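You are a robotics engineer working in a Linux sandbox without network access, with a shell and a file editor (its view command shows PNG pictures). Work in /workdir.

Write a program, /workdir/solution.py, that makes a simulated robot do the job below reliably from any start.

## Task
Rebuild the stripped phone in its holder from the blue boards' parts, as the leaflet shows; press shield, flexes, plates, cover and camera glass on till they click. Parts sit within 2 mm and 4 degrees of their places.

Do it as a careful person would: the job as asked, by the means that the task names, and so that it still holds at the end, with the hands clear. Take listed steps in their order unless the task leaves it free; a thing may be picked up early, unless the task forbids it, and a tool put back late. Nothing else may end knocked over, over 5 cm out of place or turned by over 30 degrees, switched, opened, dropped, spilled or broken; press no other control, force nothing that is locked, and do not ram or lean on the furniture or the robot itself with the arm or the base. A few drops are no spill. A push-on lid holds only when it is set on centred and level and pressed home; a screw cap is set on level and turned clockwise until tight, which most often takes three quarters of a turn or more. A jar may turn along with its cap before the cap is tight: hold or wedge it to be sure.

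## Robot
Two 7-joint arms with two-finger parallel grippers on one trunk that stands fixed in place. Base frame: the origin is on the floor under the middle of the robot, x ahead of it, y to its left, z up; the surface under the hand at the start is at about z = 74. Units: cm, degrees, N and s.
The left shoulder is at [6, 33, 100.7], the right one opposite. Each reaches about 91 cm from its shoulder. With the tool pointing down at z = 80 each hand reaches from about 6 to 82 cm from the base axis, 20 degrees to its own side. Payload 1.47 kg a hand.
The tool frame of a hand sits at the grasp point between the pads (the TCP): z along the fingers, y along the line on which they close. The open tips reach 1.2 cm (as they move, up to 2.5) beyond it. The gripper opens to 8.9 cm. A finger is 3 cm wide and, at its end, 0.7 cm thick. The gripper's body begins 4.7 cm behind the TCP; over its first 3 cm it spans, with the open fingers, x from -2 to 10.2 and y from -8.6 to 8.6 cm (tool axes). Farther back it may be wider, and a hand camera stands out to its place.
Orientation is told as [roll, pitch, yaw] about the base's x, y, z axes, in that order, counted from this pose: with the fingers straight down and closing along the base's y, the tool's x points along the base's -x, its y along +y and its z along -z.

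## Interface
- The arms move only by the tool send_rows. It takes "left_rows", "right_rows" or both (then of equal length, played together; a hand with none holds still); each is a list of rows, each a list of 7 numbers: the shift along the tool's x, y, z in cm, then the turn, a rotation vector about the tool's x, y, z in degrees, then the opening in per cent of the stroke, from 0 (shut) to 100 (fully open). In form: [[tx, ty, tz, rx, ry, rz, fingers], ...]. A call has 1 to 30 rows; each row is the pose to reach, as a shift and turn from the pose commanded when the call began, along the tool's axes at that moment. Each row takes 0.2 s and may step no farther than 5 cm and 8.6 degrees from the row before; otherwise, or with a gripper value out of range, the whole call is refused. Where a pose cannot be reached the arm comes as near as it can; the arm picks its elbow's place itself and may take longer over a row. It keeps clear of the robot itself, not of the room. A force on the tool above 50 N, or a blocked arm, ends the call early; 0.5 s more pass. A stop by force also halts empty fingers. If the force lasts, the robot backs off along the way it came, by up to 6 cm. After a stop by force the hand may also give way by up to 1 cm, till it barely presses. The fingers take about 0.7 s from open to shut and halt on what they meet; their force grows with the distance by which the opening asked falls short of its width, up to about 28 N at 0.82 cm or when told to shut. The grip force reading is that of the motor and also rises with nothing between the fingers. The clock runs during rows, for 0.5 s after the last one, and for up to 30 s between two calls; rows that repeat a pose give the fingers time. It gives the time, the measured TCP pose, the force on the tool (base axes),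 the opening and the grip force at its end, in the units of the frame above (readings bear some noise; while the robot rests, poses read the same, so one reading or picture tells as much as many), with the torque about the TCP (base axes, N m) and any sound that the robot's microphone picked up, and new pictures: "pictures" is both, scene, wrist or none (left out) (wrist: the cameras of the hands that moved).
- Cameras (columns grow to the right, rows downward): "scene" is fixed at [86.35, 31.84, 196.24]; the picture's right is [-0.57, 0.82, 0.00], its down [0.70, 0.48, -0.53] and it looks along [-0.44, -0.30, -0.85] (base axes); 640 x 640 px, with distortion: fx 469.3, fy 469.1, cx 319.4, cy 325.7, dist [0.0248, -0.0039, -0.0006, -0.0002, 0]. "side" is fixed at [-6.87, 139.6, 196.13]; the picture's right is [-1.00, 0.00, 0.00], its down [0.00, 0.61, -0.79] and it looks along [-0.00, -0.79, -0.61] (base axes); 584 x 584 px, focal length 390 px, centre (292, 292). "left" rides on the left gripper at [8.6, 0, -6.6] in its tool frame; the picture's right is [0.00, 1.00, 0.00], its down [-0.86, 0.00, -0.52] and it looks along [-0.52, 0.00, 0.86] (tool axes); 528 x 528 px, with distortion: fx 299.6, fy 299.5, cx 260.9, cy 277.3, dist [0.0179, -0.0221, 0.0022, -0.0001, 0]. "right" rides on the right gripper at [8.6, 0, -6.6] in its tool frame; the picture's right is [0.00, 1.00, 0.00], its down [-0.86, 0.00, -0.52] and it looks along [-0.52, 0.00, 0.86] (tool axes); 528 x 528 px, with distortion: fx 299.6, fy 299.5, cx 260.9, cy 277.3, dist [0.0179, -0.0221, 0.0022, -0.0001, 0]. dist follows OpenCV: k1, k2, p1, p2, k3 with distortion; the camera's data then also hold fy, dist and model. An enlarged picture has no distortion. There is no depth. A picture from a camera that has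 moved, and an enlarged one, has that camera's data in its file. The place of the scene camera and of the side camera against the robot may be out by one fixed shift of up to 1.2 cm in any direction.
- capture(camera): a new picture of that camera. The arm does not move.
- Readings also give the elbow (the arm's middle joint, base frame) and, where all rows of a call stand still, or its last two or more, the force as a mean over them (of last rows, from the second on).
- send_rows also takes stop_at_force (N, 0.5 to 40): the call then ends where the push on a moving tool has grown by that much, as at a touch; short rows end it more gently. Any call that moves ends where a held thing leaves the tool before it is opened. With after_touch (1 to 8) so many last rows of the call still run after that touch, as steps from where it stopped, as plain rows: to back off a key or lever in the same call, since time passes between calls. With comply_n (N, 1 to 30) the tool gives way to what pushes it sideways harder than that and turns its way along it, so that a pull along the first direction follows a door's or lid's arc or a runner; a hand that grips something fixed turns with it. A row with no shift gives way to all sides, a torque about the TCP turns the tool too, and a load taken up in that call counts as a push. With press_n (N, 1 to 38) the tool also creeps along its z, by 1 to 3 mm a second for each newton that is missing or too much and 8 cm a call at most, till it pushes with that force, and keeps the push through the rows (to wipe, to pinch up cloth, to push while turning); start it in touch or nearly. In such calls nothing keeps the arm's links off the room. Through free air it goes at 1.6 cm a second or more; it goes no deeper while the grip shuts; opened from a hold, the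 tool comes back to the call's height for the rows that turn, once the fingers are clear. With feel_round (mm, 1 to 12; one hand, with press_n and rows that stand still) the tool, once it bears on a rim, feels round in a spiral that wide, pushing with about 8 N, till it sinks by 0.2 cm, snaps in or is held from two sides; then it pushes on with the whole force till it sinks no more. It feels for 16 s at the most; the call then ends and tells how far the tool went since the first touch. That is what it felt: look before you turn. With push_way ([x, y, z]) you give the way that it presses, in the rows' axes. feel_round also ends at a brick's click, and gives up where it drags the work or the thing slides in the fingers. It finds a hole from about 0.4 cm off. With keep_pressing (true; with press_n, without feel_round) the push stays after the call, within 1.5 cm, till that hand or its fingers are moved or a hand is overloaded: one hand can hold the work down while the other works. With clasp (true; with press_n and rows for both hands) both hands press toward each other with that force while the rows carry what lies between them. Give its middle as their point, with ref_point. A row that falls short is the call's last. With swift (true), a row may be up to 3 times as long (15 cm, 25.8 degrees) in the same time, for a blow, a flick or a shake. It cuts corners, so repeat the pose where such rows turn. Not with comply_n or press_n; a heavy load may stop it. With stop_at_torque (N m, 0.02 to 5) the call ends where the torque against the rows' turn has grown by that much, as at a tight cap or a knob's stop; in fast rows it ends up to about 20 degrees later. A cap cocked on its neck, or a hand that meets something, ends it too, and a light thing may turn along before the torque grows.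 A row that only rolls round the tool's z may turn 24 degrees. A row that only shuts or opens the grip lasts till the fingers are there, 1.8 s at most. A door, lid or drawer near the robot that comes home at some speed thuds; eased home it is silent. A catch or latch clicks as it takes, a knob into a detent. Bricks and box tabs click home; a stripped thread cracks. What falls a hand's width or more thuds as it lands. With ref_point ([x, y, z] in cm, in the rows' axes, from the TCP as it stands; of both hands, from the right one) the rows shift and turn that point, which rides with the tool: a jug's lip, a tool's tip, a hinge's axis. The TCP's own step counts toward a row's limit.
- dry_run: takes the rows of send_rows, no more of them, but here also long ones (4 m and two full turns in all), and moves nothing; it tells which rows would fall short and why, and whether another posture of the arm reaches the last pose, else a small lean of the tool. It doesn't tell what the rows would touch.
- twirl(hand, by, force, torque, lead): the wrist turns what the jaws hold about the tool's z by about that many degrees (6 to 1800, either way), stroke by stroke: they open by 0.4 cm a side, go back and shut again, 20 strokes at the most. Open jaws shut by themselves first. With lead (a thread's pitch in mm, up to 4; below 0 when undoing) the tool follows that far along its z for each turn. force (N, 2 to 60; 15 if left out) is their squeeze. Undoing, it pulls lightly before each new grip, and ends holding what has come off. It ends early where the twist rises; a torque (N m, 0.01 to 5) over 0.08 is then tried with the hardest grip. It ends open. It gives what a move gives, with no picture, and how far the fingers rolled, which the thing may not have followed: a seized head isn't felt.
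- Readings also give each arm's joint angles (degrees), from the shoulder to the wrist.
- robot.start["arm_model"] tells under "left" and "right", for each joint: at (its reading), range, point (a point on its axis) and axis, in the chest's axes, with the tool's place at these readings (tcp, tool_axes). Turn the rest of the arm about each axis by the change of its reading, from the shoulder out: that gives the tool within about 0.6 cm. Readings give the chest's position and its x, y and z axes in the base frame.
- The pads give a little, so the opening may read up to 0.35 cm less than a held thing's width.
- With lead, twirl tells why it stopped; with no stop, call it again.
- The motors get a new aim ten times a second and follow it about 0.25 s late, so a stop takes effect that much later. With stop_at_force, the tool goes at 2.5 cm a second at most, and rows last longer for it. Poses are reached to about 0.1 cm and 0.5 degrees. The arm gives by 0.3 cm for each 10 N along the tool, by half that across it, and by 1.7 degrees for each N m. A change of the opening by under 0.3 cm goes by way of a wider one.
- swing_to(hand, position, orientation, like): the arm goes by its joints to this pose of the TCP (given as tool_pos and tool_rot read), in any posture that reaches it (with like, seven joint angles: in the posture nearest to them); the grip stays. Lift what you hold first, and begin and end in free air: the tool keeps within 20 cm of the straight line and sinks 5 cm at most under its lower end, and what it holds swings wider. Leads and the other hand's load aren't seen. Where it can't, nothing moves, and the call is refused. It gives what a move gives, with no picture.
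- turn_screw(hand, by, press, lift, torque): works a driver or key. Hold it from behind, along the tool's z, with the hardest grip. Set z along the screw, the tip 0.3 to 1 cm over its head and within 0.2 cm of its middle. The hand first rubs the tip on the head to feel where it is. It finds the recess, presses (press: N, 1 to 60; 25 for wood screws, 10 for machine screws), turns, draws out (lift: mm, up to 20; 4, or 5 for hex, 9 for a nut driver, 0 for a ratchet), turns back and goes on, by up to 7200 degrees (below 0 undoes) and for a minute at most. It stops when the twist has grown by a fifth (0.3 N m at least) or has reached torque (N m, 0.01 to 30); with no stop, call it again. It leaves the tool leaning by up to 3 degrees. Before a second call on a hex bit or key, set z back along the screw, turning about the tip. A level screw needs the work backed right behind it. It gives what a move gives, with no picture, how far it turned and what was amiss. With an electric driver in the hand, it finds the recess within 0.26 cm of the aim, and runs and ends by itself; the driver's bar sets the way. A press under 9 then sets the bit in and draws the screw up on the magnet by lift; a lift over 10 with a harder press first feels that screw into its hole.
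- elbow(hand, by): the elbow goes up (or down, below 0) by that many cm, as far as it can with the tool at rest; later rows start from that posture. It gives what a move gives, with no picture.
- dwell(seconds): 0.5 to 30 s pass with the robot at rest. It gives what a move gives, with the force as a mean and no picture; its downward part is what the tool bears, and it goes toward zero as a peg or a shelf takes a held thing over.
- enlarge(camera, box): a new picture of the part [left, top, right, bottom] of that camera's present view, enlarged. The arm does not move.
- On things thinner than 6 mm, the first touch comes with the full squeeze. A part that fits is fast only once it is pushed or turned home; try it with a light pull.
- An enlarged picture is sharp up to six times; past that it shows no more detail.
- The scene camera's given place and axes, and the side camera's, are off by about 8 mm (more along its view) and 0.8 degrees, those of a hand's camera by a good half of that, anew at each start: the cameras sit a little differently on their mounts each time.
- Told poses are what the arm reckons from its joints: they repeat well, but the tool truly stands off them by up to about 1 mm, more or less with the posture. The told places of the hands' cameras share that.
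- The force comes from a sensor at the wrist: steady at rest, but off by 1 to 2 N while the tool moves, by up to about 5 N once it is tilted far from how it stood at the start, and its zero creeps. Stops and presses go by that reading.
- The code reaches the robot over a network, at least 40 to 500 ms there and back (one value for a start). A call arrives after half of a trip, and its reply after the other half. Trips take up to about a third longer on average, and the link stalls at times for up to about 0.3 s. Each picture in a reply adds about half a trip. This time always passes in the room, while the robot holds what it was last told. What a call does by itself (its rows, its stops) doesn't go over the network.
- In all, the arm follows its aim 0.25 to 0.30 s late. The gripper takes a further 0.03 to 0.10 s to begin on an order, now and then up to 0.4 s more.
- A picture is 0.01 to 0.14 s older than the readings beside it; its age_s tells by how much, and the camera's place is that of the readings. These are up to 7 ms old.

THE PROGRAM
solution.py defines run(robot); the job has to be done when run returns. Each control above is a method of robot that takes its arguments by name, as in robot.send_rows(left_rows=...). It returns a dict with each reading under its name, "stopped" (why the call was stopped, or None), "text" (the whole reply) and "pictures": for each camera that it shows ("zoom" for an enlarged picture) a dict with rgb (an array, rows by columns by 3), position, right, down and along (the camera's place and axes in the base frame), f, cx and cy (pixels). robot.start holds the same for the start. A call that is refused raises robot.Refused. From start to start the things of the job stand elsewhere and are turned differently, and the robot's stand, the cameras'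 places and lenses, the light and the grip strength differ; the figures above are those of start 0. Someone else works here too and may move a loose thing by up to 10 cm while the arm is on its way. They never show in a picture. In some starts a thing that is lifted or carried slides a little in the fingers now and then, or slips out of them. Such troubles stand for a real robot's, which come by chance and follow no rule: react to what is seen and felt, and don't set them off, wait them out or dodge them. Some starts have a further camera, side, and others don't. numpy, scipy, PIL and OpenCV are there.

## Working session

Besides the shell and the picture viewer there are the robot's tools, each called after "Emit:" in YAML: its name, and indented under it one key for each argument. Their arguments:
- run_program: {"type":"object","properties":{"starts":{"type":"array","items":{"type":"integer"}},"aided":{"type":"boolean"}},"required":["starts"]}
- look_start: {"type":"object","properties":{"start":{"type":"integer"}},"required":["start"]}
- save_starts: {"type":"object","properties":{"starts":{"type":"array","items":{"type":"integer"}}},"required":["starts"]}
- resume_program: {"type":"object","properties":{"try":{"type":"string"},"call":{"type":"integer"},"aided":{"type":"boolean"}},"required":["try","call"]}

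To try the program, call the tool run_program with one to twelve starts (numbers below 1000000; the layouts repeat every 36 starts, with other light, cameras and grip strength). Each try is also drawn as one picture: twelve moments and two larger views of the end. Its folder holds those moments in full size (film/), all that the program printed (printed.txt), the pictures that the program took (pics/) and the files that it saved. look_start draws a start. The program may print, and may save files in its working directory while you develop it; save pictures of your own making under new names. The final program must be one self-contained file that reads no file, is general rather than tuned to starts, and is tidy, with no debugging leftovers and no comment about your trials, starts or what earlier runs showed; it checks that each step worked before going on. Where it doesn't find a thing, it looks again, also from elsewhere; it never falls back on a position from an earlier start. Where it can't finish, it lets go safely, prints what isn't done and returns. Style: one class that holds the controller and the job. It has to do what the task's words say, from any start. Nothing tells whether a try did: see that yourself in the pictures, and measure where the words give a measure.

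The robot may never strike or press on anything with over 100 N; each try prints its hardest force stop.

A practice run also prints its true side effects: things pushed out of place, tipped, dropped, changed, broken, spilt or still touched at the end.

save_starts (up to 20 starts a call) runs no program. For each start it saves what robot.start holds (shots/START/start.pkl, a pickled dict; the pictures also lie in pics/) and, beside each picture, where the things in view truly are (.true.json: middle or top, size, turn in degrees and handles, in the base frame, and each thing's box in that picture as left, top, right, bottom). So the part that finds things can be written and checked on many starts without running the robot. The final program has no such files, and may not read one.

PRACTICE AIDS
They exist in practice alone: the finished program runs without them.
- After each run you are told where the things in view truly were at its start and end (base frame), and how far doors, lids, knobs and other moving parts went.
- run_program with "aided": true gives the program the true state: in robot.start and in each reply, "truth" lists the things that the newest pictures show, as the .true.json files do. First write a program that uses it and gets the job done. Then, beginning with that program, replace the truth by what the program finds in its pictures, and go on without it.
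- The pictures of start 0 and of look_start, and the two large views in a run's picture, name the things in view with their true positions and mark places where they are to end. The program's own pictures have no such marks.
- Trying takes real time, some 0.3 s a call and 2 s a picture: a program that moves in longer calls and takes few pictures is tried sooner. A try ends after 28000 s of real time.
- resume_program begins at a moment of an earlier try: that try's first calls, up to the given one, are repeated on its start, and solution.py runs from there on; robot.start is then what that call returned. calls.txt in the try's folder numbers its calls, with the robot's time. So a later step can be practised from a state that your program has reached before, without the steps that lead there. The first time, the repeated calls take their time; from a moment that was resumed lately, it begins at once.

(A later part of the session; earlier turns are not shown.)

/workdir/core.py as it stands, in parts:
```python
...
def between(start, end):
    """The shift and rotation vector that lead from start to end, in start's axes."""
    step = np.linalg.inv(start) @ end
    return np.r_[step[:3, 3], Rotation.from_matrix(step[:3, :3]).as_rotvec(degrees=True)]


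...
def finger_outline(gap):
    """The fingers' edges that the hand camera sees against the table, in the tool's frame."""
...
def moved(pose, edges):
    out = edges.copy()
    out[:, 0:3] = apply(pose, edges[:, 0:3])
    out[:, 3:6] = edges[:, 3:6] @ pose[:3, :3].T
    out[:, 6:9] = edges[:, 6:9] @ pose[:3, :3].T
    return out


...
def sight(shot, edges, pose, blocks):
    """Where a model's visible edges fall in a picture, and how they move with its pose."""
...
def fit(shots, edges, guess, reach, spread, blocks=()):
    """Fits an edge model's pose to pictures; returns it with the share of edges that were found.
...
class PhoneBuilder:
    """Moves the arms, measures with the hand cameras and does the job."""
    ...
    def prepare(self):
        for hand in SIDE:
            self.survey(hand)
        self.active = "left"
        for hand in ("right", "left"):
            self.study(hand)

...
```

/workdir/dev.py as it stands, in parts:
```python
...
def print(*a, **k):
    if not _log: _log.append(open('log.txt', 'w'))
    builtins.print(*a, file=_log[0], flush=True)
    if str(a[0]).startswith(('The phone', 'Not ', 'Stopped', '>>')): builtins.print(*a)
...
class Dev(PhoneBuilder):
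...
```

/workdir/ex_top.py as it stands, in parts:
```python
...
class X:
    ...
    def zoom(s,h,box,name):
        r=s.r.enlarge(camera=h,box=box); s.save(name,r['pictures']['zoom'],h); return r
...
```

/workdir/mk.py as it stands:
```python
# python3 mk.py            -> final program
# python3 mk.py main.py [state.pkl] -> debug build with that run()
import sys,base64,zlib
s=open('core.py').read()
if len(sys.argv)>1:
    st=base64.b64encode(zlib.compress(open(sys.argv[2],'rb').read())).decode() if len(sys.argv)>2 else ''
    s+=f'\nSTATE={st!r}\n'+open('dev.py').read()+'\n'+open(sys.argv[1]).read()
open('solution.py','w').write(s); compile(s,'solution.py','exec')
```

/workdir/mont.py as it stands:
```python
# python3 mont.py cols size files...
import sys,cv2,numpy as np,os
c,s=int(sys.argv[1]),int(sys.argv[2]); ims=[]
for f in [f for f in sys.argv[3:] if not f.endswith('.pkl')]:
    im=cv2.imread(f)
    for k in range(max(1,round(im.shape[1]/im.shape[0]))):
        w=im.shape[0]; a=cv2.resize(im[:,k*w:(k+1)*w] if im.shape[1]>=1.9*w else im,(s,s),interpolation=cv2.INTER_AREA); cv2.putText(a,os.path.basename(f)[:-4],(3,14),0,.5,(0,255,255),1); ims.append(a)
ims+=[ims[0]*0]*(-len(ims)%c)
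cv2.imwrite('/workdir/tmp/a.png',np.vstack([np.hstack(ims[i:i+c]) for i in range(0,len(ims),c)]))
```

Emit:
run_program:
  starts: [157,158,159,160,161,162,163,164,165,166,167,168]

```text
start 157: the program ran to its end; ended at 895 s after 571 calls; force stops 0; side effects: none; picture: runs/045_start157/film.png
truly, at the start (base frame, cm): green main board middle [61.1, 28.7, 75.5], turned -79.0 degrees; blue dock board middle [55.7, -9.7, 75.5], turned -84.0 degrees; ear speaker middle [53.5, 28.4, 75.5], turned -79.0 degrees; front camera middle [54.4, 24.3, 75.6], turned -79.0 degrees; main camera middle [55.2, 20.2, 75.7], turned -79.0 degrees; wide camera middle [59.0, 20.9, 75.7], turned -79.0 degrees; speaker box middle [56.2, -15.1, 75.6], turned -84.0 degrees; coin motor middle [56.6, -19.5, 75.5], turned -84.0 degrees; headphone jack middle [57.0, -23.5, 75.6], turned -84.0 degrees; slim battery middle [61.8, -10.5, 75.5], turned -84.0 degrees; charging coil middle [62.1, -20.8, 75.4], turned -84.0 degrees; chip shield middle [63.1, 23.0, 75.3], turned -79.0 degrees; long flex middle [67.6, -11.2, 75.2], turned -84.0 degrees; battery flex middle [67.1, -20.9, 75.2], turned -84.0 degrees; board cover plate middle [68.2, 29.3, 75.4], turned -79.0 degrees; dock cover plate middle [70.3, 23.8, 75.4], turned -79.0 degrees
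truly, at the end (base frame, cm): green main board middle [68.7, 12.4, 75.8], turned -90.0 degrees; main camera middle [71.4, 14.2, 76.0], turned -90.0 degrees; wide camera middle [71.4, 12.8, 76.0], turned -90.0 degrees; slim battery middle [69.1, 7.7, 75.9], turned -90.0 degrees; board cover plate middle [68.7, 13.0, 76.4], turned -91.0 degrees; dock cover plate middle [69.5, 3.2, 76.4], turned -90.0 degrees; purple back cover middle [69.5, 8.5, 76.1], turned -90.0 degrees; camera glass middle [71.4, 13.5, 76.7], turned -89.0 degrees; fingerprint reader middle [59.2, 42.3, 75.5], turned -90.0 degrees; small blue parts board middle [65.6, 26.5, 74.6], turned -79.0 degrees; stop sleeve middle [63.5, 40.1, 75.3], turned -90.0 degrees; thumb nut middle [68.2, 39.5, 75.2], turned -90.0 degrees; stop sleeve middle [63.5, 44.9, 75.3], turned -90.0 degrees; earpiece middle [59.2, 47.3, 75.5], turned -90.0 degrees; thumb nut middle [68.2, 44.7, 75.2], turned -90.0 degrees; large blue parts board middle [67.8, -15.2, 75.0], turned -84.0 degrees
The phone is rebuilt.

start 158: the program ran to its end; ended at 18 s after 12 calls; force stops 0; side effects: none; picture: runs/045_start158/film.png
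truly, at the start (base frame, cm): green main board middle [65.8, 30.9, 75.5], turned -93.0 degrees; blue dock board middle [51.9, -8.3, 75.5], turned -95.0 degrees; ear speaker middle [58.3, 32.5, 75.5], turned -93.0 degrees; front camera middle [58.1, 28.4, 75.6], turned -93.0 degrees; main camera middle [57.9, 24.2, 75.7], turned -93.0 degrees; wide camera middle [61.7, 23.9, 75.7], turned -93.0 degrees; speaker box middle [51.4, -13.7, 75.6], turned -95.0 degrees; coin motor middle [51.0, -18.1, 75.5], turned -95.0 degrees; headphone jack middle [50.6, -22.1, 75.6], turned -95.0 degrees; slim battery middle [57.7, -10.3, 75.5], turned -95.0 degrees; charging coil middle [56.1, -20.4, 75.4], turned -95.0 degrees; chip shield middle [66.2, 24.9, 75.3], turned -93.0 degrees; long flex middle [63.3, -12.0, 75.2], turned -95.0 degrees; battery flex middle [61.0, -21.4, 75.2], turned -95.0 degrees; board cover plate middle [72.7, 29.7, 75.4], turned -93.0 degrees; dock cover plate middle [73.4, 23.9, 75.4], turned -93.0 degrees
truly, at the end (base frame, cm): green main board middle [65.8, 30.9, 75.5], turned -93.0 degrees; blue dock board middle [51.9, -8.3, 75.5], turned -95.0 degrees; ear speaker middle [58.3, 32.5, 75.5], turned -93.0 degrees; front camera middle [58.1, 28.4, 75.6], turned -93.0 degrees; main camera middle [57.9, 24.2, 75.7], turned -93.0 degrees; wide camera middle [61.7, 23.9, 75.7], turned -93.0 degrees; speaker box middle [51.4, -13.7, 75.6], turned -95.0 degrees; coin motor middle [51.0, -18.1, 75.5], turned -95.0 degrees; headphone jack middle [50.6, -22.1, 75.6], turned -95.0 degrees; slim battery middle [57.7, -10.3, 75.5], turned -95.0 degrees; charging coil middle [56.1, -20.4, 75.4], turned -95.0 degrees; chip shield middle [66.2, 24.9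, 75.3], turned -93.0 degrees; long flex middle [63.3, -12.0, 75.2], turned -95.0 degrees; battery flex middle [61.0, -21.4, 75.2], turned -95.0 degrees; board cover plate middle [72.7, 29.7, 75.4], turned -93.0 degrees; dock cover plate middle [73.4, 23.9, 75.4], turned -93.0 degrees
Stopped: the left hand's camera does not find its board and the phone
Not fitted: main board, dock board, front camera, ear speaker, wide camera, main camera, coin motor, headphone jack, speaker box, battery, chip shield, battery flex, long flex, charging coil, dock plate, board plate, back cover, camera glass

start 159: the program ran to its end; ended at 865 s after 603 calls; force stops 0; side effects: none; picture: runs/045_start159/film.png
truly, at the start (base frame, cm): green main board middle [65.5, 24.5, 75.5], turned -85.0 degrees; blue dock board middle [57.5, -11.2, 75.5], turned -117.0 degrees; ear speaker middle [57.9, 25.0, 75.5], turned -85.0 degrees; front camera middle [58.3, 20.8, 75.6], turned -85.0 degrees; main camera middle [58.7, 16.6, 75.7], turned -85.0 degrees; wide camera middle [62.5, 17.0, 75.7], turned -85.0 degrees; speaker box middle [55.1, -16.0, 75.6], turned -117.0 degrees; coin motor middle [53.1, -19.9, 75.5], turned -117.0 degrees; headphone jack middle [51.3, -23.5, 75.6], turned -117.0 degrees; slim battery middle [62.2, -15.1, 75.5], turned -117.0 degrees; charging coil middle [57.0, -23.9, 75.4], turned -117.0 degrees; chip shield middle [66.8, 18.6, 75.3], turned -85.0 degrees; long flex middle [66.8, -18.8, 75.2], turned -117.0 degrees; battery flex middle [61.2, -26.7, 75.2], turned -117.0 degrees; board cover plate middle [72.5, 24.3, 75.4], turned -85.0 degrees; dock cover plate middle [74.0, 18.6, 75.4], turned -85.0 degrees
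truly, at the end (base frame, cm): green main board middle [73.8, 7.4, 75.8], turned -90.0 degrees; main camera middle [76.5, 9.3, 76.0], turned -90.0 degrees; wide camera middle [76.5, 7.8, 76.0], turned -90.0 degrees; slim battery middle [74.2, 2.7, 75.9], turned -90.0 degrees; board cover plate middle [73.8, 8.0, 76.4], turned -90.0 degrees; dock cover plate middle [74.5, -1.8, 76.4], turned -90.0 degrees; purple back cover middle [74.5, 3.5, 76.1], turned -90.0 degrees; camera glass middle [76.4, 8.5, 76.7], turned -89.0 degrees; fingerprint reader middle [64.2, 37.3, 75.5], turned -90.0 degrees; large blue parts board middle [64.8, -22.3, 75.0], turned -117.0 degrees; stop sleeve middle [68.5, 35.1, 75.3], turned -90.0 degrees; earpiece middle [64.2, 42.3, 75.5], turned -90.0 degrees; stop sleeve middle [68.5, 39.9, 75.3], turned -90.0 degrees; small blue parts board middle [69.7, 21.8, 74.6], turned -85.0 degrees; thumb nut middle [73.2, 34.5, 75.2], turned -90.0 degrees; stop sleeve middle [68.5, 44.7, 75.3], turned -90.0 degrees
The phone is rebuilt.

start 160: the program ran to its end; ended at 765 s after 602 calls; force stops 0; side effects: none; picture: runs/045_start160/film.png
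truly, at the start (base frame, cm): green main board middle [63.5, 30.6, 75.5], turned -91.0 degrees; blue dock board middle [49.8, -10.4, 75.5], turned -91.0 degrees; ear speaker middle [56.0, 31.9, 75.5], turned -91.0 degrees; front camera middle [55.9, 27.8, 75.6], turned -91.0 degrees; main camera middle [55.8, 23.6, 75.7], turned -91.0 degrees; wide camera middle [59.7, 23.5, 75.7], turned -91.0 degrees; speaker box middle [49.8, -15.8, 75.6], turned -91.0 degrees; coin motor middle [49.7, -20.2, 75.5], turned -91.0 degrees; headphone jack middle [49.7, -24.2, 75.6], turned -91.0 degrees; slim battery middle [55.8, -11.9, 75.5], turned -91.0 degrees; charging coil middle [55.0, -22.0, 75.4], turned -91.0 degrees; chip shield middle [64.2, 24.6, 75.3], turned -91.0 degrees; long flex middle [61.5, -13.1, 75.2], turned -91.0 degrees; battery flex middle [60.0, -22.7, 75.2], turned -91.0 degrees; board cover plate middle [70.5, 29.6, 75.4], turned -91.0 degrees; dock cover plate middle [71.4, 23.8, 75.4], turned -91.0 degrees
truly, at the end (base frame, cm): green main board middle [68.7, 12.4, 75.8], turned -91.0 degrees; main camera middle [71.5, 14.2, 76.0], turned -90.0 degrees; wide camera middle [71.4, 12.8, 76.0], turned -90.0 degrees; slim battery middle [69.2, 7.7, 75.9], turned -90.0 degrees; charging coil middle [68.2, 7.0, 76.2], turned -90.0 degrees; board cover plate middle [68.8, 13.0, 76.4], turned -89.0 degrees; dock cover plate middle [69.5, 3.2, 76.4], turned -90.0 degrees; purple back cover middle [69.5, 8.5, 76.1], turned -90.0 degrees; camera glass middle [71.4, 13.5, 76.7], turned -89.0 degrees; fingerprint reader middle [59.2, 42.3, 75.5], turned -90.0 degrees; stop sleeve middle [63.5, 40.1, 75.3], turned -90.0 degrees; small blue parts board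 middle [67.4, 27.5, 74.6], turned -91.0 degrees; large blue parts board middle [61.2, -17.1, 75.0], turned -91.0 degrees; thumb nut middle [68.2, 39.5, 75.2], turned -90.0 degrees; stop sleeve middle [63.5, 44.9, 75.3], turned -90.0 degrees; earpiece middle [59.2, 47.3, 75.5], turned -90.0 degrees
The phone is rebuilt.

start 161: the program ran to its end; ended at 711 s after 539 calls; force stops 0; side effects: none; picture: runs/045_start161/film.png
truly, at the start (base frame, cm): green main board middle [68.3, 26.0, 75.5], turned -88.0 degrees; blue dock board middle [57.0, -20.5, 75.5], turned -69.0 degrees; ear speaker middle [60.8, 27.0, 75.5], turned -88.0 degrees; front camera middle [60.9, 22.8, 75.6], turned -88.0 degrees; main camera middle [61.0, 18.6, 75.7], turned -88.0 degrees; wide camera middle [64.9, 18.7, 75.7], turned -88.0 degrees; speaker box middle [58.9, -25.5, 75.6], turned -69.0 degrees; coin motor middle [60.5, -29.6, 75.5], turned -69.0 degrees; headphone jack middle [62.0, -33.4, 75.6], turned -69.0 degrees; slim battery middle [63.1, -19.6, 75.5], turned -69.0 degrees; charging coil middle [66.1, -29.4, 75.4], turned -69.0 degrees; chip shield middle [69.3, 20.0, 75.3], turned -88.0 degrees; long flex middle [68.8, -18.7, 75.2], turned -69.0 degrees; battery flex middle [71.0, -28.1, 75.2], turned -69.0 degrees; board cover plate middle [75.3, 25.4, 75.4], turned -88.0 degrees; dock cover plate middle [76.5, 19.6, 75.4], turned -88.0 degrees
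truly, at the end (base frame, cm): green main board middle [73.7, 7.4, 75.8], turned -90.0 degrees; main camera middle [76.4, 9.3, 76.0], turned -90.0 degrees; wide camera middle [76.4, 7.8, 76.0], turned -90.0 degrees; slim battery middle [74.2, 2.8, 75.9], turned -90.0 degrees; charging coil middle [73.2, 2.0, 76.2], turned -90.0 degrees; long flex middle [74.8, 2.7, 76.0], turned -90.0 degrees; board cover plate middle [73.7, 8.0, 76.4], turned -91.0 degrees; dock cover plate middle [74.5, -1.8, 76.4], turned -90.0 degrees; purple back cover middle [74.5, 3.5, 76.1], turned -90.0 degrees; camera glass middle [76.4, 8.5, 76.7], turned -89.0 degrees; fingerprint reader middle [64.2, 37.3, 75.5], turned -90.0 degrees; stop sleeve middle [68.5, 35.1, 75.3], turned -90.0 degrees; earpiece middle [64.2, 42.3, 75.5], turned -90.0 degrees; stop sleeve middle [68.5, 39.9, 75.3], turned -90.0 degrees; large blue parts board middle [70.1, -22.5, 75.0], turned -69.0 degrees; thumb nut middle [73.2, 34.5, 75.2], turned -90.0 degrees
The phone is rebuilt.

start 162: the program ran to its end; ended at 764 s after 571 calls; force stops 0; side effects: none; picture: runs/045_start162/film.png
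truly, at the start (base frame, cm): green main board middle [61.8, 30.4, 75.5], turned -93.0 degrees; blue dock board middle [49.3, -10.4, 75.5], turned -95.0 degrees; ear speaker middle [54.4, 32.0, 75.5], turned -93.0 degrees; front camera middle [54.2, 27.8, 75.6], turned -93.0 degrees; main camera middle [53.9, 23.6, 75.7], turned -93.0 degrees; wide camera middle [57.8, 23.4, 75.7], turned -93.0 degrees; speaker box middle [48.9, -15.8, 75.6], turned -95.0 degrees; coin motor middle [48.5, -20.2, 75.5], turned -95.0 degrees; headphone jack middle [48.2, -24.2, 75.6], turned -95.0 degrees; slim battery middle [55.2, -12.3, 75.5], turned -95.0 degrees; charging coil middle [53.7, -22.4, 75.4], turned -95.0 degrees; chip shield middle [62.3, 24.4, 75.3], turned -93.0 degrees; long flex middle [60.8, -14.0, 75.2], turned -95.0 degrees; battery flex middle [58.6, -23.4, 75.2], turned -95.0 degrees; board cover plate middle [68.8, 29.3, 75.4], turned -93.0 degrees; dock cover plate middle [69.5, 23.4, 75.4], turned -93.0 degrees
truly, at the end (base frame, cm): green main board middle [68.8, 12.4, 75.8], turned -90.0 degrees; main camera middle [71.5, 14.3, 76.0], turned -90.0 degrees; wide camera middle [71.5, 12.8, 76.0], turned -90.0 degrees; slim battery middle [69.2, 7.7, 75.9], turned -90.0 degrees; board cover plate middle [68.8, 13.0, 76.4], turned -90.0 degrees; purple back cover middle [69.5, 8.5, 76.1], turned -90.0 degrees; camera glass middle [71.4, 13.5, 76.7], turned -90.0 degrees; fingerprint reader middle [59.2, 42.3, 75.5], turned -90.0 degrees; small blue parts board middle [65.7, 27.2, 74.6], turned -93.0 degrees; stop sleeve middle [63.5, 40.1, 75.3], turned -90.0 degrees; large blue parts board middle [60.3, -17.9, 75.0], turned -95.0 degrees; thumb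 nut middle [68.2, 39.5, 75.2], turned -90.0 degrees; stop sleeve middle [63.5, 44.9, 75.3], turned -90.0 degrees; earpiece middle [59.2, 47.3, 75.5], turned -90.0 degrees; thumb nut middle [68.2, 44.7, 75.2], turned -90.0 degrees; stop sleeve middle [63.5, 49.7, 75.3], turned -90.0 degrees
The phone is rebuilt.

start 163: the program ran to its end; ended at 901 s after 674 calls; force stops 0; side effects: none; picture: runs/045_start163/film.png
truly, at the start (base frame, cm): green main board middle [65.9, 30.0, 75.5], turned -83.0 degrees; blue dock board middle [56.7, -8.7, 75.5], turned -111.0 degrees; ear speaker middle [58.3, 30.3, 75.5], turned -83.0 degrees; front camera middle [58.8, 26.1, 75.6], turned -83.0 degrees; main camera middle [59.3, 21.9, 75.7], turned -83.0 degrees; wide camera middle [63.2, 22.4, 75.7], turned -83.0 degrees; speaker box middle [54.8, -13.8, 75.6], turned -111.0 degrees; coin motor middle [53.3, -17.9, 75.5], turned -111.0 degrees; headphone jack middle [51.9, -21.7, 75.6], turned -111.0 degrees; slim battery middle [61.8, -12.2, 75.5], turned -111.0 degrees; charging coil middle [57.6, -21.5, 75.4], turned -111.0 degrees; chip shield middle [67.4, 24.1, 75.3], turned -83.0 degrees; long flex middle [66.8, -15.3, 75.2], turned -111.0 degrees; battery flex middle [62.1, -23.8, 75.2], turned -111.0 degrees; board cover plate middle [72.9, 30.0, 75.4], turned -83.0 degrees; dock cover plate middle [74.6, 24.4, 75.4], turned -83.0 degrees
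truly, at the end (base frame, cm): green main board middle [68.7, 12.4, 75.8], turned -90.0 degrees; main camera middle [71.5, 14.3, 76.0], turned -90.0 degrees; wide camera middle [71.5, 12.7, 76.0], turned -90.0 degrees; slim battery middle [69.2, 7.7, 75.9], turned -90.0 degrees; board cover plate middle [68.8, 13.0, 76.4], turned -88.0 degrees; dock cover plate middle [69.5, 3.2, 76.4], turned -88.0 degrees; purple back cover middle [69.5, 8.5, 76.1], turned -90.0 degrees; camera glass middle [71.4, 13.5, 76.7], turned -90.0 degrees; fingerprint reader middle [59.2, 42.3, 75.5], turned -90.0 degrees; stop sleeve middle [63.5, 40.1, 75.3], turned -90.0 degrees; large blue parts board middle [65.2, -19.0, 75.0], turned -111.0 degrees; thumb nut middle [68.2, 39.5, 75.2], turned -90.0 degrees; small blue parts board middle [70.2, 27.5, 74.6], turned -83.0 degrees; stop sleeve middle [63.5, 44.9, 75.3], turned -90.0 degrees; earpiece middle [59.2, 47.3, 75.5], turned -90.0 degrees; thumb nut middle [68.2, 44.7, 75.2], turned -90.0 degrees
The phone is rebuilt.

start 164: the program ran to its end; ended at 856 s after 562 calls; force stops 0; side effects: none; picture: runs/045_start164/film.png
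truly, at the start (base frame, cm): green main board middle [66.6, 25.4, 75.5], turned -84.0 degrees; blue dock board middle [54.7, -22.9, 75.5], turned -67.0 degrees; ear speaker middle [59.0, 25.8, 75.5], turned -84.0 degrees; front camera middle [59.4, 21.7, 75.6], turned -84.0 degrees; main camera middle [59.8, 17.5, 75.7], turned -84.0 degrees; wide camera middle [63.7, 17.9, 75.7], turned -84.0 degrees; speaker box middle [56.8, -27.9, 75.6], turned -67.0 degrees; coin motor middle [58.5, -31.9, 75.5], turned -67.0 degrees; headphone jack middle [60.1, -35.6, 75.6], turned -67.0 degrees; slim battery middle [60.7, -21.9, 75.5], turned -67.0 degrees; charging coil middle [64.1, -31.5, 75.4], turned -67.0 degrees; chip shield middle [68.0, 19.5, 75.3], turned -84.0 degrees; long flex middle [66.5, -20.7, 75.2], turned -67.0 degrees; battery flex middle [69.0, -30.1, 75.2], turned -67.0 degrees; board cover plate middle [73.6, 25.3, 75.4], turned -84.0 degrees; dock cover plate middle [75.2, 19.6, 75.4], turned -84.0 degrees
truly, at the end (base frame, cm): green main board middle [68.7, 7.3, 75.8], turned -90.0 degrees; main camera middle [71.4, 9.2, 76.0], turned -90.0 degrees; wide camera middle [71.5, 7.7, 76.0], turned -90.0 degrees; slim battery middle [69.2, 2.7, 75.9], turned -90.0 degrees; board cover plate middle [68.8, 8.0, 76.4], turned -90.0 degrees; dock cover plate middle [69.5, -1.8, 76.4], turned -90.0 degrees; purple back cover middle [69.5, 3.5, 76.1], turned -90.0 degrees; camera glass middle [71.4, 8.5, 76.7], turned -89.0 degrees; fingerprint reader middle [59.2, 37.3, 75.5], turned -90.0 degrees; stop sleeve middle [63.5, 35.1, 75.3], turned -90.0 degrees; earpiece middle [59.2, 42.3, 75.5], turned -90.0 degrees; stop sleeve middle [63.5, 39.9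, 75.3], turned -90.0 degrees; thumb nut middle [68.2, 34.5, 75.2], turned -90.0 degrees; large blue parts board middle [67.8, -24.5, 75.0], turned -67.0 degrees; thumb nut middle [68.2, 39.7, 75.2], turned -90.0 degrees; stop sleeve middle [63.5, 44.7, 75.3], turned -90.0 degrees
The phone is rebuilt.

start 165: the program ran to its end; ended at 683 s after 557 calls; force stops 0; side effects: none; picture: runs/045_start165/film.png
truly, at the start (base frame, cm): green main board middle [66.0, 21.3, 75.5], turned -97.0 degrees; blue dock board middle [59.9, -16.0, 75.5], turned -105.0 degrees; ear speaker middle [58.7, 23.3, 75.5], turned -97.0 degrees; front camera middle [58.2, 19.2, 75.6], turned -97.0 degrees; main camera middle [57.8, 15.0, 75.7], turned -97.0 degrees; wide camera middle [61.6, 14.6, 75.7], turned -97.0 degrees; speaker box middle [58.5, -21.2, 75.6], turned -105.0 degrees; coin motor middle [57.3, -25.5, 75.5], turned -105.0 degrees; headphone jack middle [56.2, -29.3, 75.6], turned -105.0 degrees; slim battery middle [65.3, -19.0, 75.5], turned -105.0 degrees; charging coil middle [61.9, -28.6, 75.4], turned -105.0 degrees; chip shield middle [66.1, 15.3, 75.3], turned -97.0 degrees; long flex middle [70.5, -21.6, 75.2], turned -105.0 degrees; battery flex middle [66.6, -30.5, 75.2], turned -105.0 degrees; board cover plate middle [72.9, 19.7, 75.4], turned -97.0 degrees; dock cover plate middle [73.2, 13.8, 75.4], turned -97.0 degrees
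truly, at the end (base frame, cm): green main board middle [68.7, 2.4, 75.8], turned -90.0 degrees; main camera middle [71.4, 4.3, 76.0], turned -90.0 degrees; wide camera middle [71.4, 2.7, 76.0], turned -89.0 degrees; slim battery middle [69.1, -2.3, 75.9], turned -90.0 degrees; board cover plate middle [68.7, 3.0, 76.4], turned -89.0 degrees; dock cover plate middle [69.5, -6.8, 76.4], turned -91.0 degrees; purple back cover middle [69.5, -1.5, 76.1], turned -90.0 degrees; camera glass middle [71.4, 3.5, 76.7], turned -89.0 degrees; fingerprint reader middle [59.2, 32.3, 75.5], turned -90.0 degrees; earpiece middle [59.2, 37.3, 75.5], turned -90.0 degrees; stop sleeve middle [63.5, 30.1, 75.3], turned -90.0 degrees; stop sleeve middle [63.5, 34.9, 75.3], turned -90.0 degrees; selfie camera middle [59.2, 42.3, 75.5], turned -90.0 degrees; stop sleeve middle [63.5, 39.7, 75.3], turned -90.0 degrees; thumb nut middle [68.2, 29.5, 75.2], turned -90.0 degrees; thumb nut middle [68.2, 34.7, 75.2], turned -90.0 degrees
The phone is rebuilt.

start 166: the program ran to its end; ended at 914 s after 555 calls; force stops 0; side effects: none; picture: runs/045_start166/film.png
truly, at the start (base frame, cm): green main board middle [62.7, 30.3, 75.5], turned -91.0 degrees; blue dock board middle [56.4, -6.3, 75.5], turned -99.0 degrees; ear speaker middle [55.2, 31.7, 75.5], turned -91.0 degrees; front camera middle [55.2, 27.5, 75.6], turned -91.0 degrees; main camera middle [55.1, 23.3, 75.7], turned -91.0 degrees; wide camera middle [59.0, 23.2, 75.7], turned -91.0 degrees; speaker box middle [55.6, -11.7, 75.6], turned -99.0 degrees; coin motor middle [54.9, -16.0, 75.5], turned -99.0 degrees; headphone jack middle [54.3, -20.0, 75.6], turned -99.0 degrees; slim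 battery middle [62.1, -8.6, 75.5], turned -99.0 degrees; charging coil middle [59.9, -18.6, 75.4], turned -99.0 degrees; chip shield middle [63.4, 24.3, 75.3], turned -91.0 degrees; long flex middle [67.6, -10.6, 75.2], turned -99.0 degrees; battery flex middle [64.7, -19.9, 75.2], turned -99.0 degrees; board cover plate middle [69.7, 29.4, 75.4], turned -91.0 degrees; dock cover plate middle [70.6, 23.6, 75.4], turned -91.0 degrees
truly, at the end (base frame, cm): green main board middle [68.7, 12.3, 75.8], turned -90.0 degrees; main camera middle [71.5, 14.2, 76.0], turned -90.0 degrees; wide camera middle [71.4, 12.7, 76.0], turned -90.0 degrees; slim battery middle [69.2, 7.7, 75.9], turned -90.0 degrees; charging coil middle [68.2, 6.8, 76.2], turned -90.0 degrees; long flex middle [69.8, 7.7, 76.0], turned -90.0 degrees; board cover plate middle [68.8, 12.9, 76.4], turned -90.0 degrees; dock cover plate middle [69.5, 3.2, 76.4], turned -90.0 degrees; purple back cover middle [69.5, 8.5, 76.1], turned -90.0 degrees; camera glass middle [71.4, 13.5, 76.7], turned -87.0 degrees; fingerprint reader middle [59.2, 42.3, 75.5], turned -90.0 degrees; stop sleeve middle [63.5, 40.1, 75.3], turned -90.0 degrees; small blue parts board middle [66.7, 27.3, 74.6], turned -91.0 degrees; thumb nut middle [68.2, 39.5, 75.2], turned -90.0 degrees; stop sleeve middle [63.5, 44.9, 75.3], turned -90.0 degrees; earpiece middle [59.2, 47.3, 75.5], turned -90.0 degrees
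The phone is rebuilt.

start 167: the program ran to its end; ended at 897 s after 662 calls; force stops 0; side effects: none; picture: runs/045_start167/film.png
truly, at the start (base frame, cm): green main board middle [69.3, 26.8, 75.5], turned -89.0 degrees; blue dock board middle [57.5, -8.9, 75.5], turned -103.0 degrees; ear speaker middle [61.8, 27.9, 75.5], turned -89.0 degrees; front camera middle [61.9, 23.7, 75.6], turned -89.0 degrees; main camera middle [61.9, 19.5, 75.7], turned -89.0 degrees; wide camera middle [65.8, 19.6, 75.7], turned -89.0 degrees; speaker box middle [56.2, -14.2, 75.6], turned -103.0 degrees; coin motor middle [55.2, -18.4, 75.5], turned -103.0 degrees; headphone jack middle [54.3, -22.3, 75.6], turned -103.0 degrees; slim battery middle [63.0, -11.6, 75.5], turned -103.0 degrees; charging coil middle [60.0, -21.4, 75.4], turned -103.0 degrees; chip shield middle [70.2, 20.9, 75.3], turned -89.0 degrees; long flex middle [68.3, -14.1, 75.2], turned -103.0 degrees; battery flex middle [64.7, -23.1, 75.2], turned -103.0 degrees; board cover plate middle [76.3, 26.1, 75.4], turned -89.0 degrees; dock cover plate middle [77.4, 20.4, 75.4], turned -89.0 degrees
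truly, at the end (base frame, cm): green main board middle [73.7, 7.4, 75.8], turned -90.0 degrees; main camera middle [76.5, 9.3, 76.0], turned -90.0 degrees; wide camera middle [76.5, 7.8, 76.0], turned -90.0 degrees; slim battery middle [74.2, 2.7, 75.9], turned -90.0 degrees; long flex middle [74.8, 2.7, 76.0], turned -90.0 degrees; board cover plate middle [73.8, 8.0, 76.4], turned -89.0 degrees; dock cover plate middle [74.5, -1.8, 76.4], turned -90.0 degrees; purple back cover middle [74.5, 3.5, 76.1], turned -90.0 degrees; camera glass middle [76.4, 8.5, 76.7], turned -88.0 degrees; fingerprint reader middle [64.2, 37.3, 75.5], turned -90.0 degrees; stop sleeve middle [68.5, 35.1, 75.3], turned -90.0 degrees; earpiece middle [64.2, 42.3, 75.5], turned -90.0 degrees; stop sleeve middle [68.5, 39.9, 75.3], turned -90.0 degrees; large blue parts board middle [67.1, -18.0, 75.0], turned -103.0 degrees; thumb nut middle [73.2, 34.5, 75.2], turned -90.0 degrees; selfie camera middle [64.2, 47.3, 75.5], turned -90.0 degrees
The phone is rebuilt.

start 168: the program ran to its end; ended at 752 s after 584 calls; force stops 0; side effects: none; picture: runs/045_start168/film.png
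truly, at the start (base frame, cm): green main board middle [67.3, 21.6, 75.5], turned -87.0 degrees; blue dock board middle [61.5, -14.1, 75.5], turned -104.0 degrees; ear speaker middle [59.7, 22.4, 75.5], turned -87.0 degrees; front camera middle [59.9, 18.2, 75.6], turned -87.0 degrees; main camera middle [60.1, 14.0, 75.7], turned -87.0 degrees; wide camera middle [64.0, 14.2, 75.7], turned -87.0 degrees; speaker box middle [60.2, -19.3, 75.6], turned -104.0 degrees; coin motor middle [59.1, -23.6, 75.5], turned -104.0 degrees; headphone jack middle [58.1, -27.5, 75.6], turned -104.0 degrees; slim battery middle [66.9, -16.9, 75.5], turned -104.0 degrees; charging coil middle [63.8, -26.6, 75.4], turned -104.0 degrees; chip shield middle [68.4, 15.6, 75.3], turned -87.0 degrees; long flex middle [72.2, -19.4, 75.2], turned -104.0 degrees; battery flex middle [68.5, -28.4, 75.2], turned -104.0 degrees; board cover plate middle [74.3, 21.1, 75.4], turned -87.0 degrees; dock cover plate middle [75.6, 15.4, 75.4], turned -87.0 degrees
truly, at the end (base frame, cm): green main board middle [73.7, 2.3, 75.8], turned -90.0 degrees; main camera middle [76.4, 4.2, 76.0], turned -90.0 degrees; wide camera middle [76.4, 2.7, 76.0], turned -90.0 degrees; slim battery middle [74.1, -2.3, 75.9], turned -90.0 degrees; charging coil middle [73.1, -3.2, 76.2], turned -91.0 degrees; board cover plate middle [73.7, 2.9, 76.4], turned -90.0 degrees; dock cover plate middle [74.5, -6.8, 76.4], turned -91.0 degrees; purple back cover middle [74.5, -1.5, 76.1], turned -90.0 degrees; camera glass middle [76.4, 3.5, 76.7], turned -92.0 degrees; fingerprint reader middle [64.2, 32.3, 75.5], turned -90.0 degrees; earpiece middle [64.2, 37.3, 75.5], turned -90.0 degrees; stop sleeve middle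 [68.5, 30.1, 75.3], turned -90.0 degrees; stop sleeve middle [68.5, 34.9, 75.3], turned -90.0 degrees; selfie camera middle [64.2, 42.3, 75.5], turned -90.0 degrees; stop sleeve middle [68.5, 39.7, 75.3], turned -90.0 degrees; large blue parts board middle [71.0, -23.3, 75.0], turned -104.0 degrees
The phone is rebuilt.
```

```bash
cd /workdir; cat runs/045_start158/calls.txt | cut -c1-200; ls runs/045_start158/pics; python3 mont.py 3 500 runs/045_start158/pics/*zoom*.png runs/045_start158/pics/000_left.png; grep -h 'fit f00[1-9]_ ' runs/04[234]*/log.txt | awk '$2=="f001_"||$2=="f004_"{print $3}' | sort | uniq -c | head -20
```

```text
1 4.6 s swing_to
2 5.9 s send_rows
3 6.3 s enlarge
4 8.0 s swing_to
5 9.1 s send_rows
6 9.4 s enlarge
7 12.1 s swing_to
8 13.9 s send_rows
9 14.3 s enlarge
10 16.2 s swing_to
11 17.3 s send_rows
12 17.6 s enlarge
000_left.json
000_left.png
000_right.json
000_right.png
000_scene.json
000_scene.png
000_side.json
000_side.png
004_zoom.json
004_zoom.png
007_zoom.json
007_zoom.png
011_zoom.json
011_zoom.png
015_zoom.json
015_zoom.png
      1 q=0.45
      2 q=0.87
      1 q=0.88
      3 q=0.89
      1 q=0.90
      2 q=0.91
      4 q=0.92
      8 q=0.93
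      3 q=0.95
      3 q=0.96
      3 q=0.97
      4 q=0.98
      7 q=0.99
     30 q=1.00
```

View /workdir/tmp/a.png

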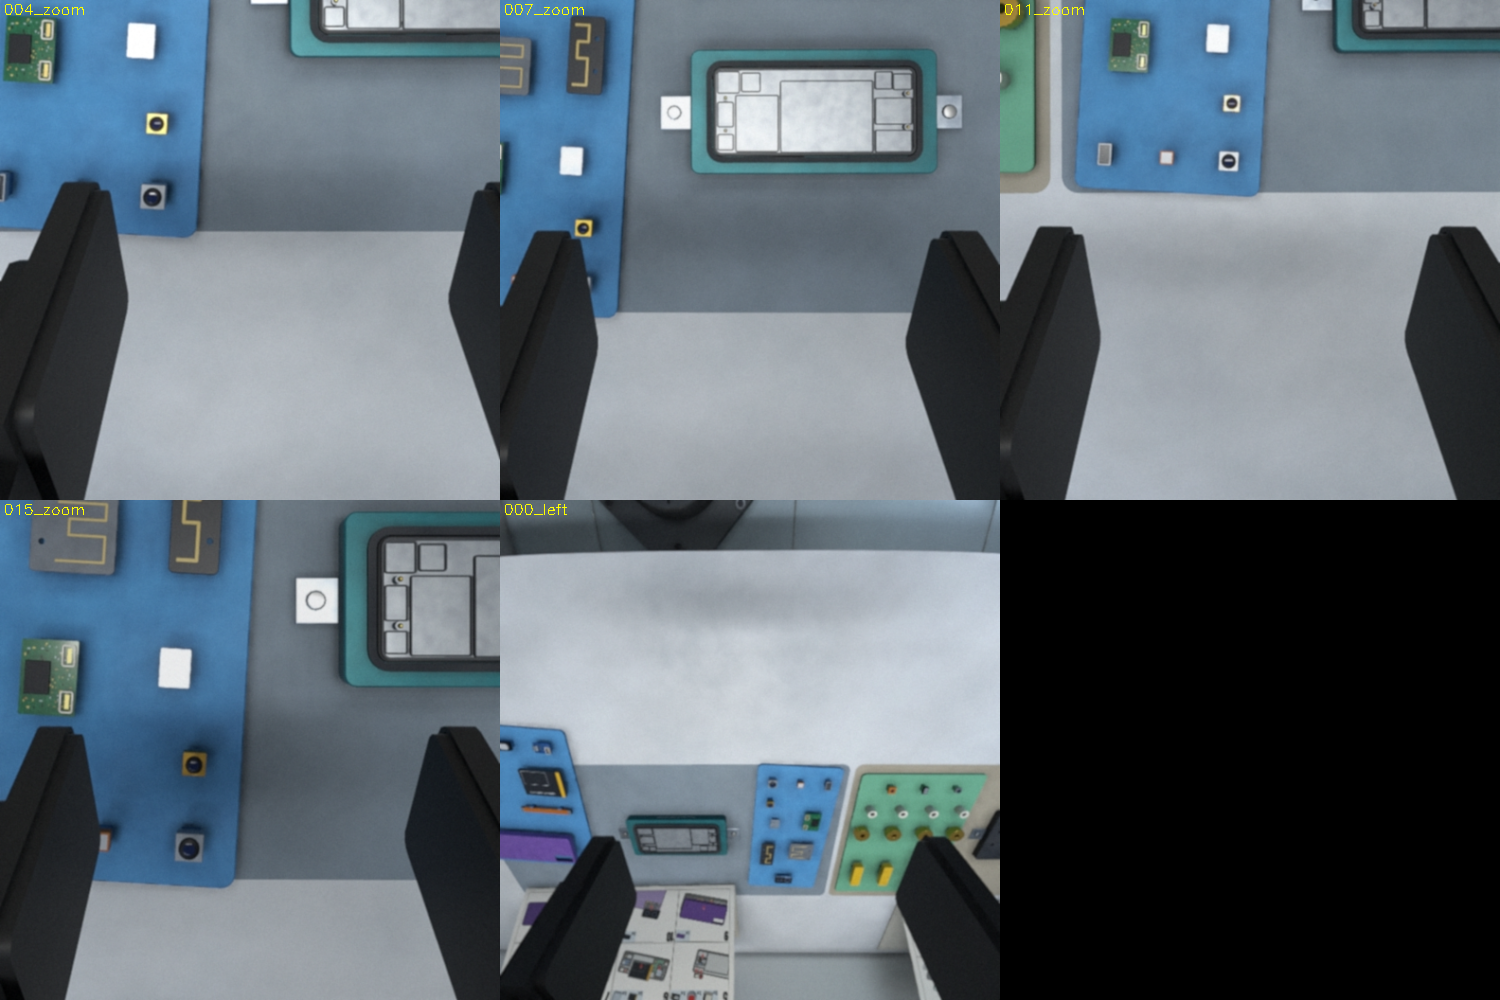

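```bash
cd /workdir; cat runs/045_start158/pics/004_zoom.json | tr -d ' \n' | cut -c1-700; echo; cat > tmp/cal.py <<'E'
import sys,json,glob,pickle; sys.path.insert(0,'/workdir')
from core import *
st=pickle.load(open('shots/0/start.pkl','rb')); b=PhoneBuilder(Record(start=st)); nominal=b.mount['left']
def load(f,mount):
    j=json.load(open(f[:-3]+'json')); im=cv2.imread(f)[...,::-1]
    return Record(image=np.sqrt(im.astype('f4')/255),blocks=[],camera=mount.copy(),dist=np.zeros(5),focal=np.array([j['f'],j.get('fy',j['f'])]),centre=np.array([j['cx'],j['cy']]))
def overlay(shot, edges, pose):
    im = np.ascontiguousarray((shot.image ** 1.5 * 255).astype('u1')[..., ::-1])
    for p in sight(shot, edges, pose, ()).pixels: cv2.circle(im, tuple(np.rint(p * 16).astype(int)), 20, (0, 0, 255), -1, cv2.LINE_AA, 4)
    return im
if __name__=='__main__':
    mount=nominal; ims=[]
    for f in sorted(glob.glob('runs/045_start158/pics/*zoom.png')):
        shot=load(f,mount); edges=moved(np.linalg.inv(mount),finger_outline(6.0))
        pose,q=fit([shot],edges,shot.camera,(1,1,1,0,0,0),(0.5,0.5,0.5,0.1,0.1,0.4)); ims.append(overlay(shot,edges,pose))
        mount=mount@np.linalg.inv(pose)@shot.camera; print(q,between(nominal,mount).round(2))
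    cv2.imwrite('tmp/a.png',np.vstack([np.hstack(ims[:2]),np.hstack(ims[2:])]))
E
python3 tmp/cal.py; grep -h -E 'fit f00[14]_ ' runs/0[34]*/log.txt | sed -E 's/.*q=([0-9.]+) d=\[(.*)\] at.*/\1 \2/' | awk '{print $1,$2,$3,$4,$5,$6,$7}' | sort -n | head -12
```

```text
{"position":[64.0,18.08,107.84],"right":[-0.0006,-1.0,0.0029],"down":[-1.0,0.0006,0.0029],"along":[-0.0029,-0.0029,-1.0],"f":595.9,"cx":267.6,"cy":81.0,"age_s":0.097}

0.4367816091954023 [-0.56 -0.43  0.93  0.01 -0.01  0.11]
1.0 [-0.77 -0.08  1.86  0.01 -0.06 -0.02]
1.0 [-0.76 -0.09  1.86 -0.   -0.11 -0.  ]
1.0 [-0.75 -0.09  1.86 -0.01 -0.15 -0.  ]
0.45 -0.093 -0.558 -1.007 0.021 0.001 -0.11
0.55 -0.554 0.027 -0.749 -0.007 0.016 0.066
0.87 -0.04 -0.008 0.695 0.027 -0. 0.463
0.87 -0.109 0.128 -0.271 0.026 -0.01 0.057
0.87 -0.149 -0.077 0.567 0.024 -0.008 0.109
0.87 -0.199 -0.232 -0.262 0.032 -0.008 -0.298
0.87 0.195 0.164 0.197 0.026 0.007 0.306
0.87 0.323 -0.175 -0.128 0.029 0.014 -0.098
0.88 -0.085 -0.451 -0.239 0.031 0.017 0.379
0.88 0.064 -0.209 0.233 0.029 -0.025 -0.2
0.89 -0.076 0.264 -0.114 0.014 -0.033 -0.199
0.89 -0.077 0.263 -0.116 0.014 -0.033 -0.205
```

View /workdir/tmp/a.png

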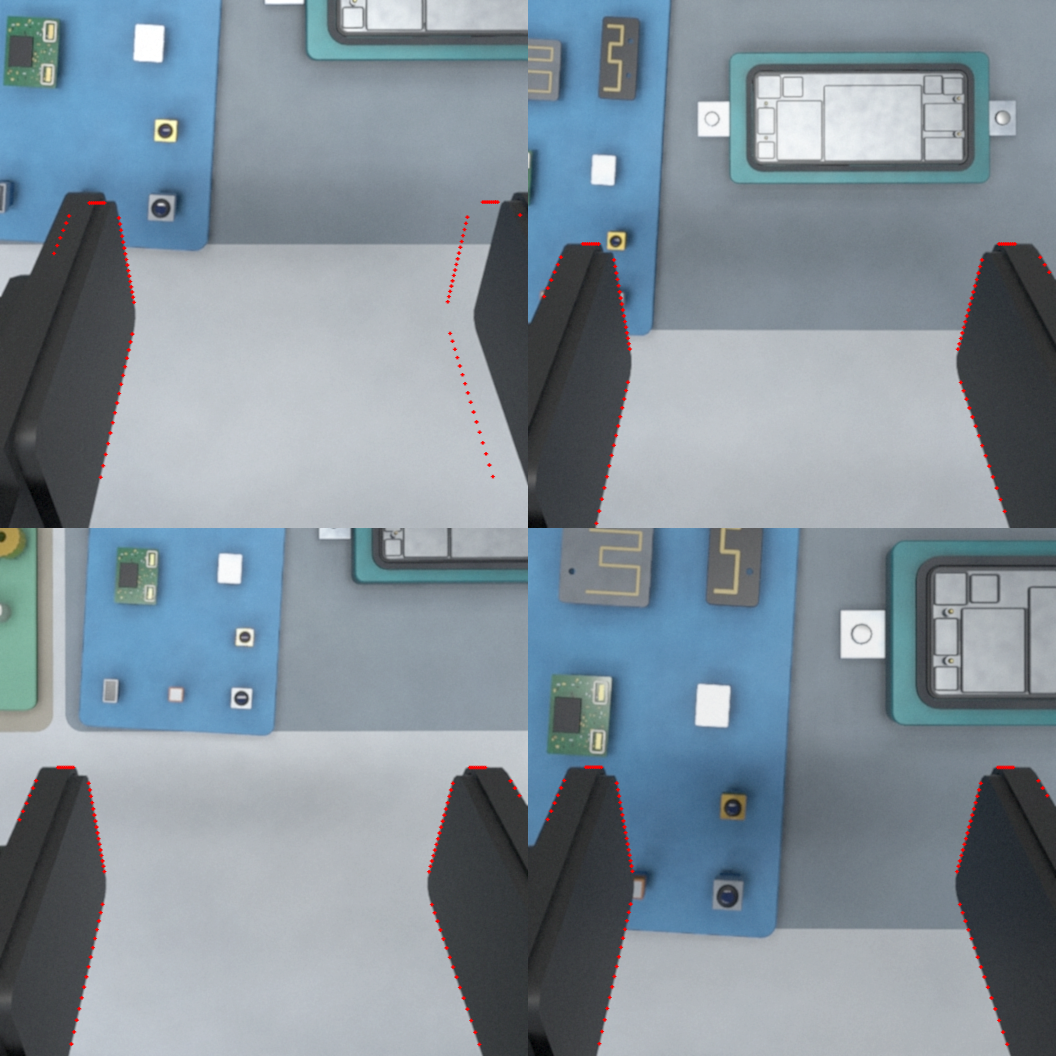

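```bash
cd /workdir; ls runs/045_start157/pics | sed -n 8,24p | tr '\n' ' '; head -8 runs/045_start157/calls.txt; cat > m7.py <<'E'
def run(robot):
    b=Dev(robot)
    try: b.prepare(); print('>> prepared')
    except RuntimeError as e: print('>>', e)
    raise SystemError('end of harness')
E
python3 mk.py m7.py
```

```text
000_side.png 004_zoom.json 004_zoom.png 005_left.json 005_left.png 009_zoom.json 009_zoom.png 010_right.json 010_right.png 025_zoom.json 025_zoom.png 035_right.json 035_right.png 049_zoom.json 049_zoom.png 059_left.json 059_left.png 1 4.5 s swing_to
2 5.8 s send_rows
3 6.2 s enlarge
4 6.8 s capture
5 13.2 s swing_to
6 14.7 s send_rows
7 15.1 s enlarge
8 15.7 s capture
```

Emit:
run_program:
  starts: [158]
  aided: true

```text
start 158: the program crashed; ended at 17 s after 12 calls; force stops 0; side effects: none; picture: runs/046_start158/film.png
truly, at the start (base frame, cm): green main board middle [65.8, 30.9, 75.5], turned -93.0 degrees; blue dock board middle [51.9, -8.3, 75.5], turned -95.0 degrees; ear speaker middle [58.3, 32.5, 75.5], turned -93.0 degrees; front camera middle [58.1, 28.4, 75.6], turned -93.0 degrees; main camera middle [57.9, 24.2, 75.7], turned -93.0 degrees; wide camera middle [61.7, 23.9, 75.7], turned -93.0 degrees; speaker box middle [51.4, -13.7, 75.6], turned -95.0 degrees; coin motor middle [51.0, -18.1, 75.5], turned -95.0 degrees; headphone jack middle [50.6, -22.1, 75.6], turned -95.0 degrees; slim battery middle [57.7, -10.3, 75.5], turned -95.0 degrees; charging coil middle [56.1, -20.4, 75.4], turned -95.0 degrees; chip shield middle [66.2, 24.9, 75.3], turned -93.0 degrees; long flex middle [63.3, -12.0, 75.2], turned -95.0 degrees; battery flex middle [61.0, -21.4, 75.2], turned -95.0 degrees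; board cover plate middle [72.7, 29.7, 75.4], turned -93.0 degrees; dock cover plate middle [73.4, 23.9, 75.4], turned -93.0 degrees
truly, at the end (base frame, cm): green main board middle [65.8, 30.9, 75.5], turned -93.0 degrees; blue dock board middle [51.9, -8.3, 75.5], turned -95.0 degrees; ear speaker middle [58.3, 32.5, 75.5], turned -93.0 degrees; front camera middle [58.1, 28.4, 75.6], turned -93.0 degrees; main camera middle [57.9, 24.2, 75.7], turned -93.0 degrees; wide camera middle [61.7, 23.9, 75.7], turned -93.0 degrees; speaker box middle [51.4, -13.7, 75.6], turned -95.0 degrees; coin motor middle [51.0, -18.1, 75.5], turned -95.0 degrees; headphone jack middle [50.6, -22.1, 75.6], turned -95.0 degrees; slim battery middle [57.7, -10.3, 75.5], turned -95.0 degrees; charging coil middle [56.1, -20.4, 75.4], turned -95.0 degrees; chip shield middle [66.2, 24.9, 75.3], turned -93.0 degrees; long flex middle [63.3, -12.0, 75.2], turned -95.0 degrees; battery flex middle [61.0, -21.4, 75.2], turned -95.0 degrees; board cover plate middle [72.7, 29.7, 75.4], turned -93.0 degrees; dock cover plate middle [73.4, 23.9, 75.4], turned -93.0 degrees
>> the left hand's camera does not find its board and the phone
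Traceback (most recent call last):
  File "solution.py", line 1486, in run
    raise SystemError('end of harness')
SystemError: end of harness
```

```bash
cd /workdir; cut -c1-220 runs/046_start158/log.txt; python3 mont.py 2 520 runs/046_start158/f00*.jpg
```

```text
#1 t4.6 l tip [59.456 17.98  95.874] yaw -90.0 tilt [-13.8   0. ] gap 8.88 0.2N F [-0.2, 0.2, 0.4] E [ 11  31 130] J [ 10   0   7 126 -21  24  34] 
#2 t6.1 l tip [59.961 18.044 95.133] yaw -90.0 tilt [-13.8   0.1] gap 5.99 0.1N F [-0.3, 0.2, 0.1] E [ 11  31 130] J [ 10   0   7 126 -21  24  34] 
  fit f001_ q=0.20 d=[ 0.702 -1.087 -0.381  0.009  0.005  0.007] at [ 65.332  17.259 108.285] -90.01
#4 t8.2 l tip [ 63.927  13.934 101.183] yaw -89.9 tilt [-13.9   0.1] gap 5.99 0.0N F [0.3, -0.4, -0.4] E [ 14  31 129] J [  3   6  19 109 -21  37  35] 
#5 t9.3 l tip [ 63.901  13.964 101.143] yaw -90.0 tilt [-13.8   0.1] gap 5.99 0.1N F [0.4, 0.2, -0.2] E [ 14  31 129] J [  3   6  18 109 -21  37  35] 
  fit f002_ q=0.33 d=[-0.044  0.117 -0.171  0.    -0.    -0.493] at [ 66.983  14.628 113.701] -89.50
#7 t11.5 l tip [ 55.898  24.056 101.234] yaw -90.1 tilt [-14.1  -0.1] gap 5.99 0.0N F [-0.1, 0.1, -0.4] E [  4  31 130] J [ -8 -15  18 132  -2  32  13] 
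#8 t12.6 l tip [ 55.898  24.046 101.144] yaw -90.1 tilt [-14.1  -0.1] gap 5.99 0.1N F [0.3, 0.1, -0.3] E [  4  31 130] J [ -8 -15  18 132  -2  32  13] 
  fit f003_ q=0.18 d=[ 0.002 -0.002 -0.001  0.004  0.005  0.048] at [ 59.279  24.656 113.342] -90.54
#10 t15.0 l tip [63.962 22.    90.133] yaw -90.1 tilt [-14.  -0.] gap 5.99 0.1N F [-0.2, 0.2, 0.0] E [ 17  33 129] J [-10  11  21 123 -29  18  35] 
#11 t16.1 l tip [63.942 22.02  90.163] yaw -90.1 tilt [-14.  -0.] gap 5.99 0.0N F [0.0, -0.1, -0.1] E [ 17  33 129] J [-10  11  21 123 -29  18  35] 
  fit f004_ q=0.38 d=[-0.306 -0.26  -0.99  -0.    -0.003 -0.114] at [ 67.562  22.915 103.355] -90.38
>> the left hand's camera does not find its board and the phone
```

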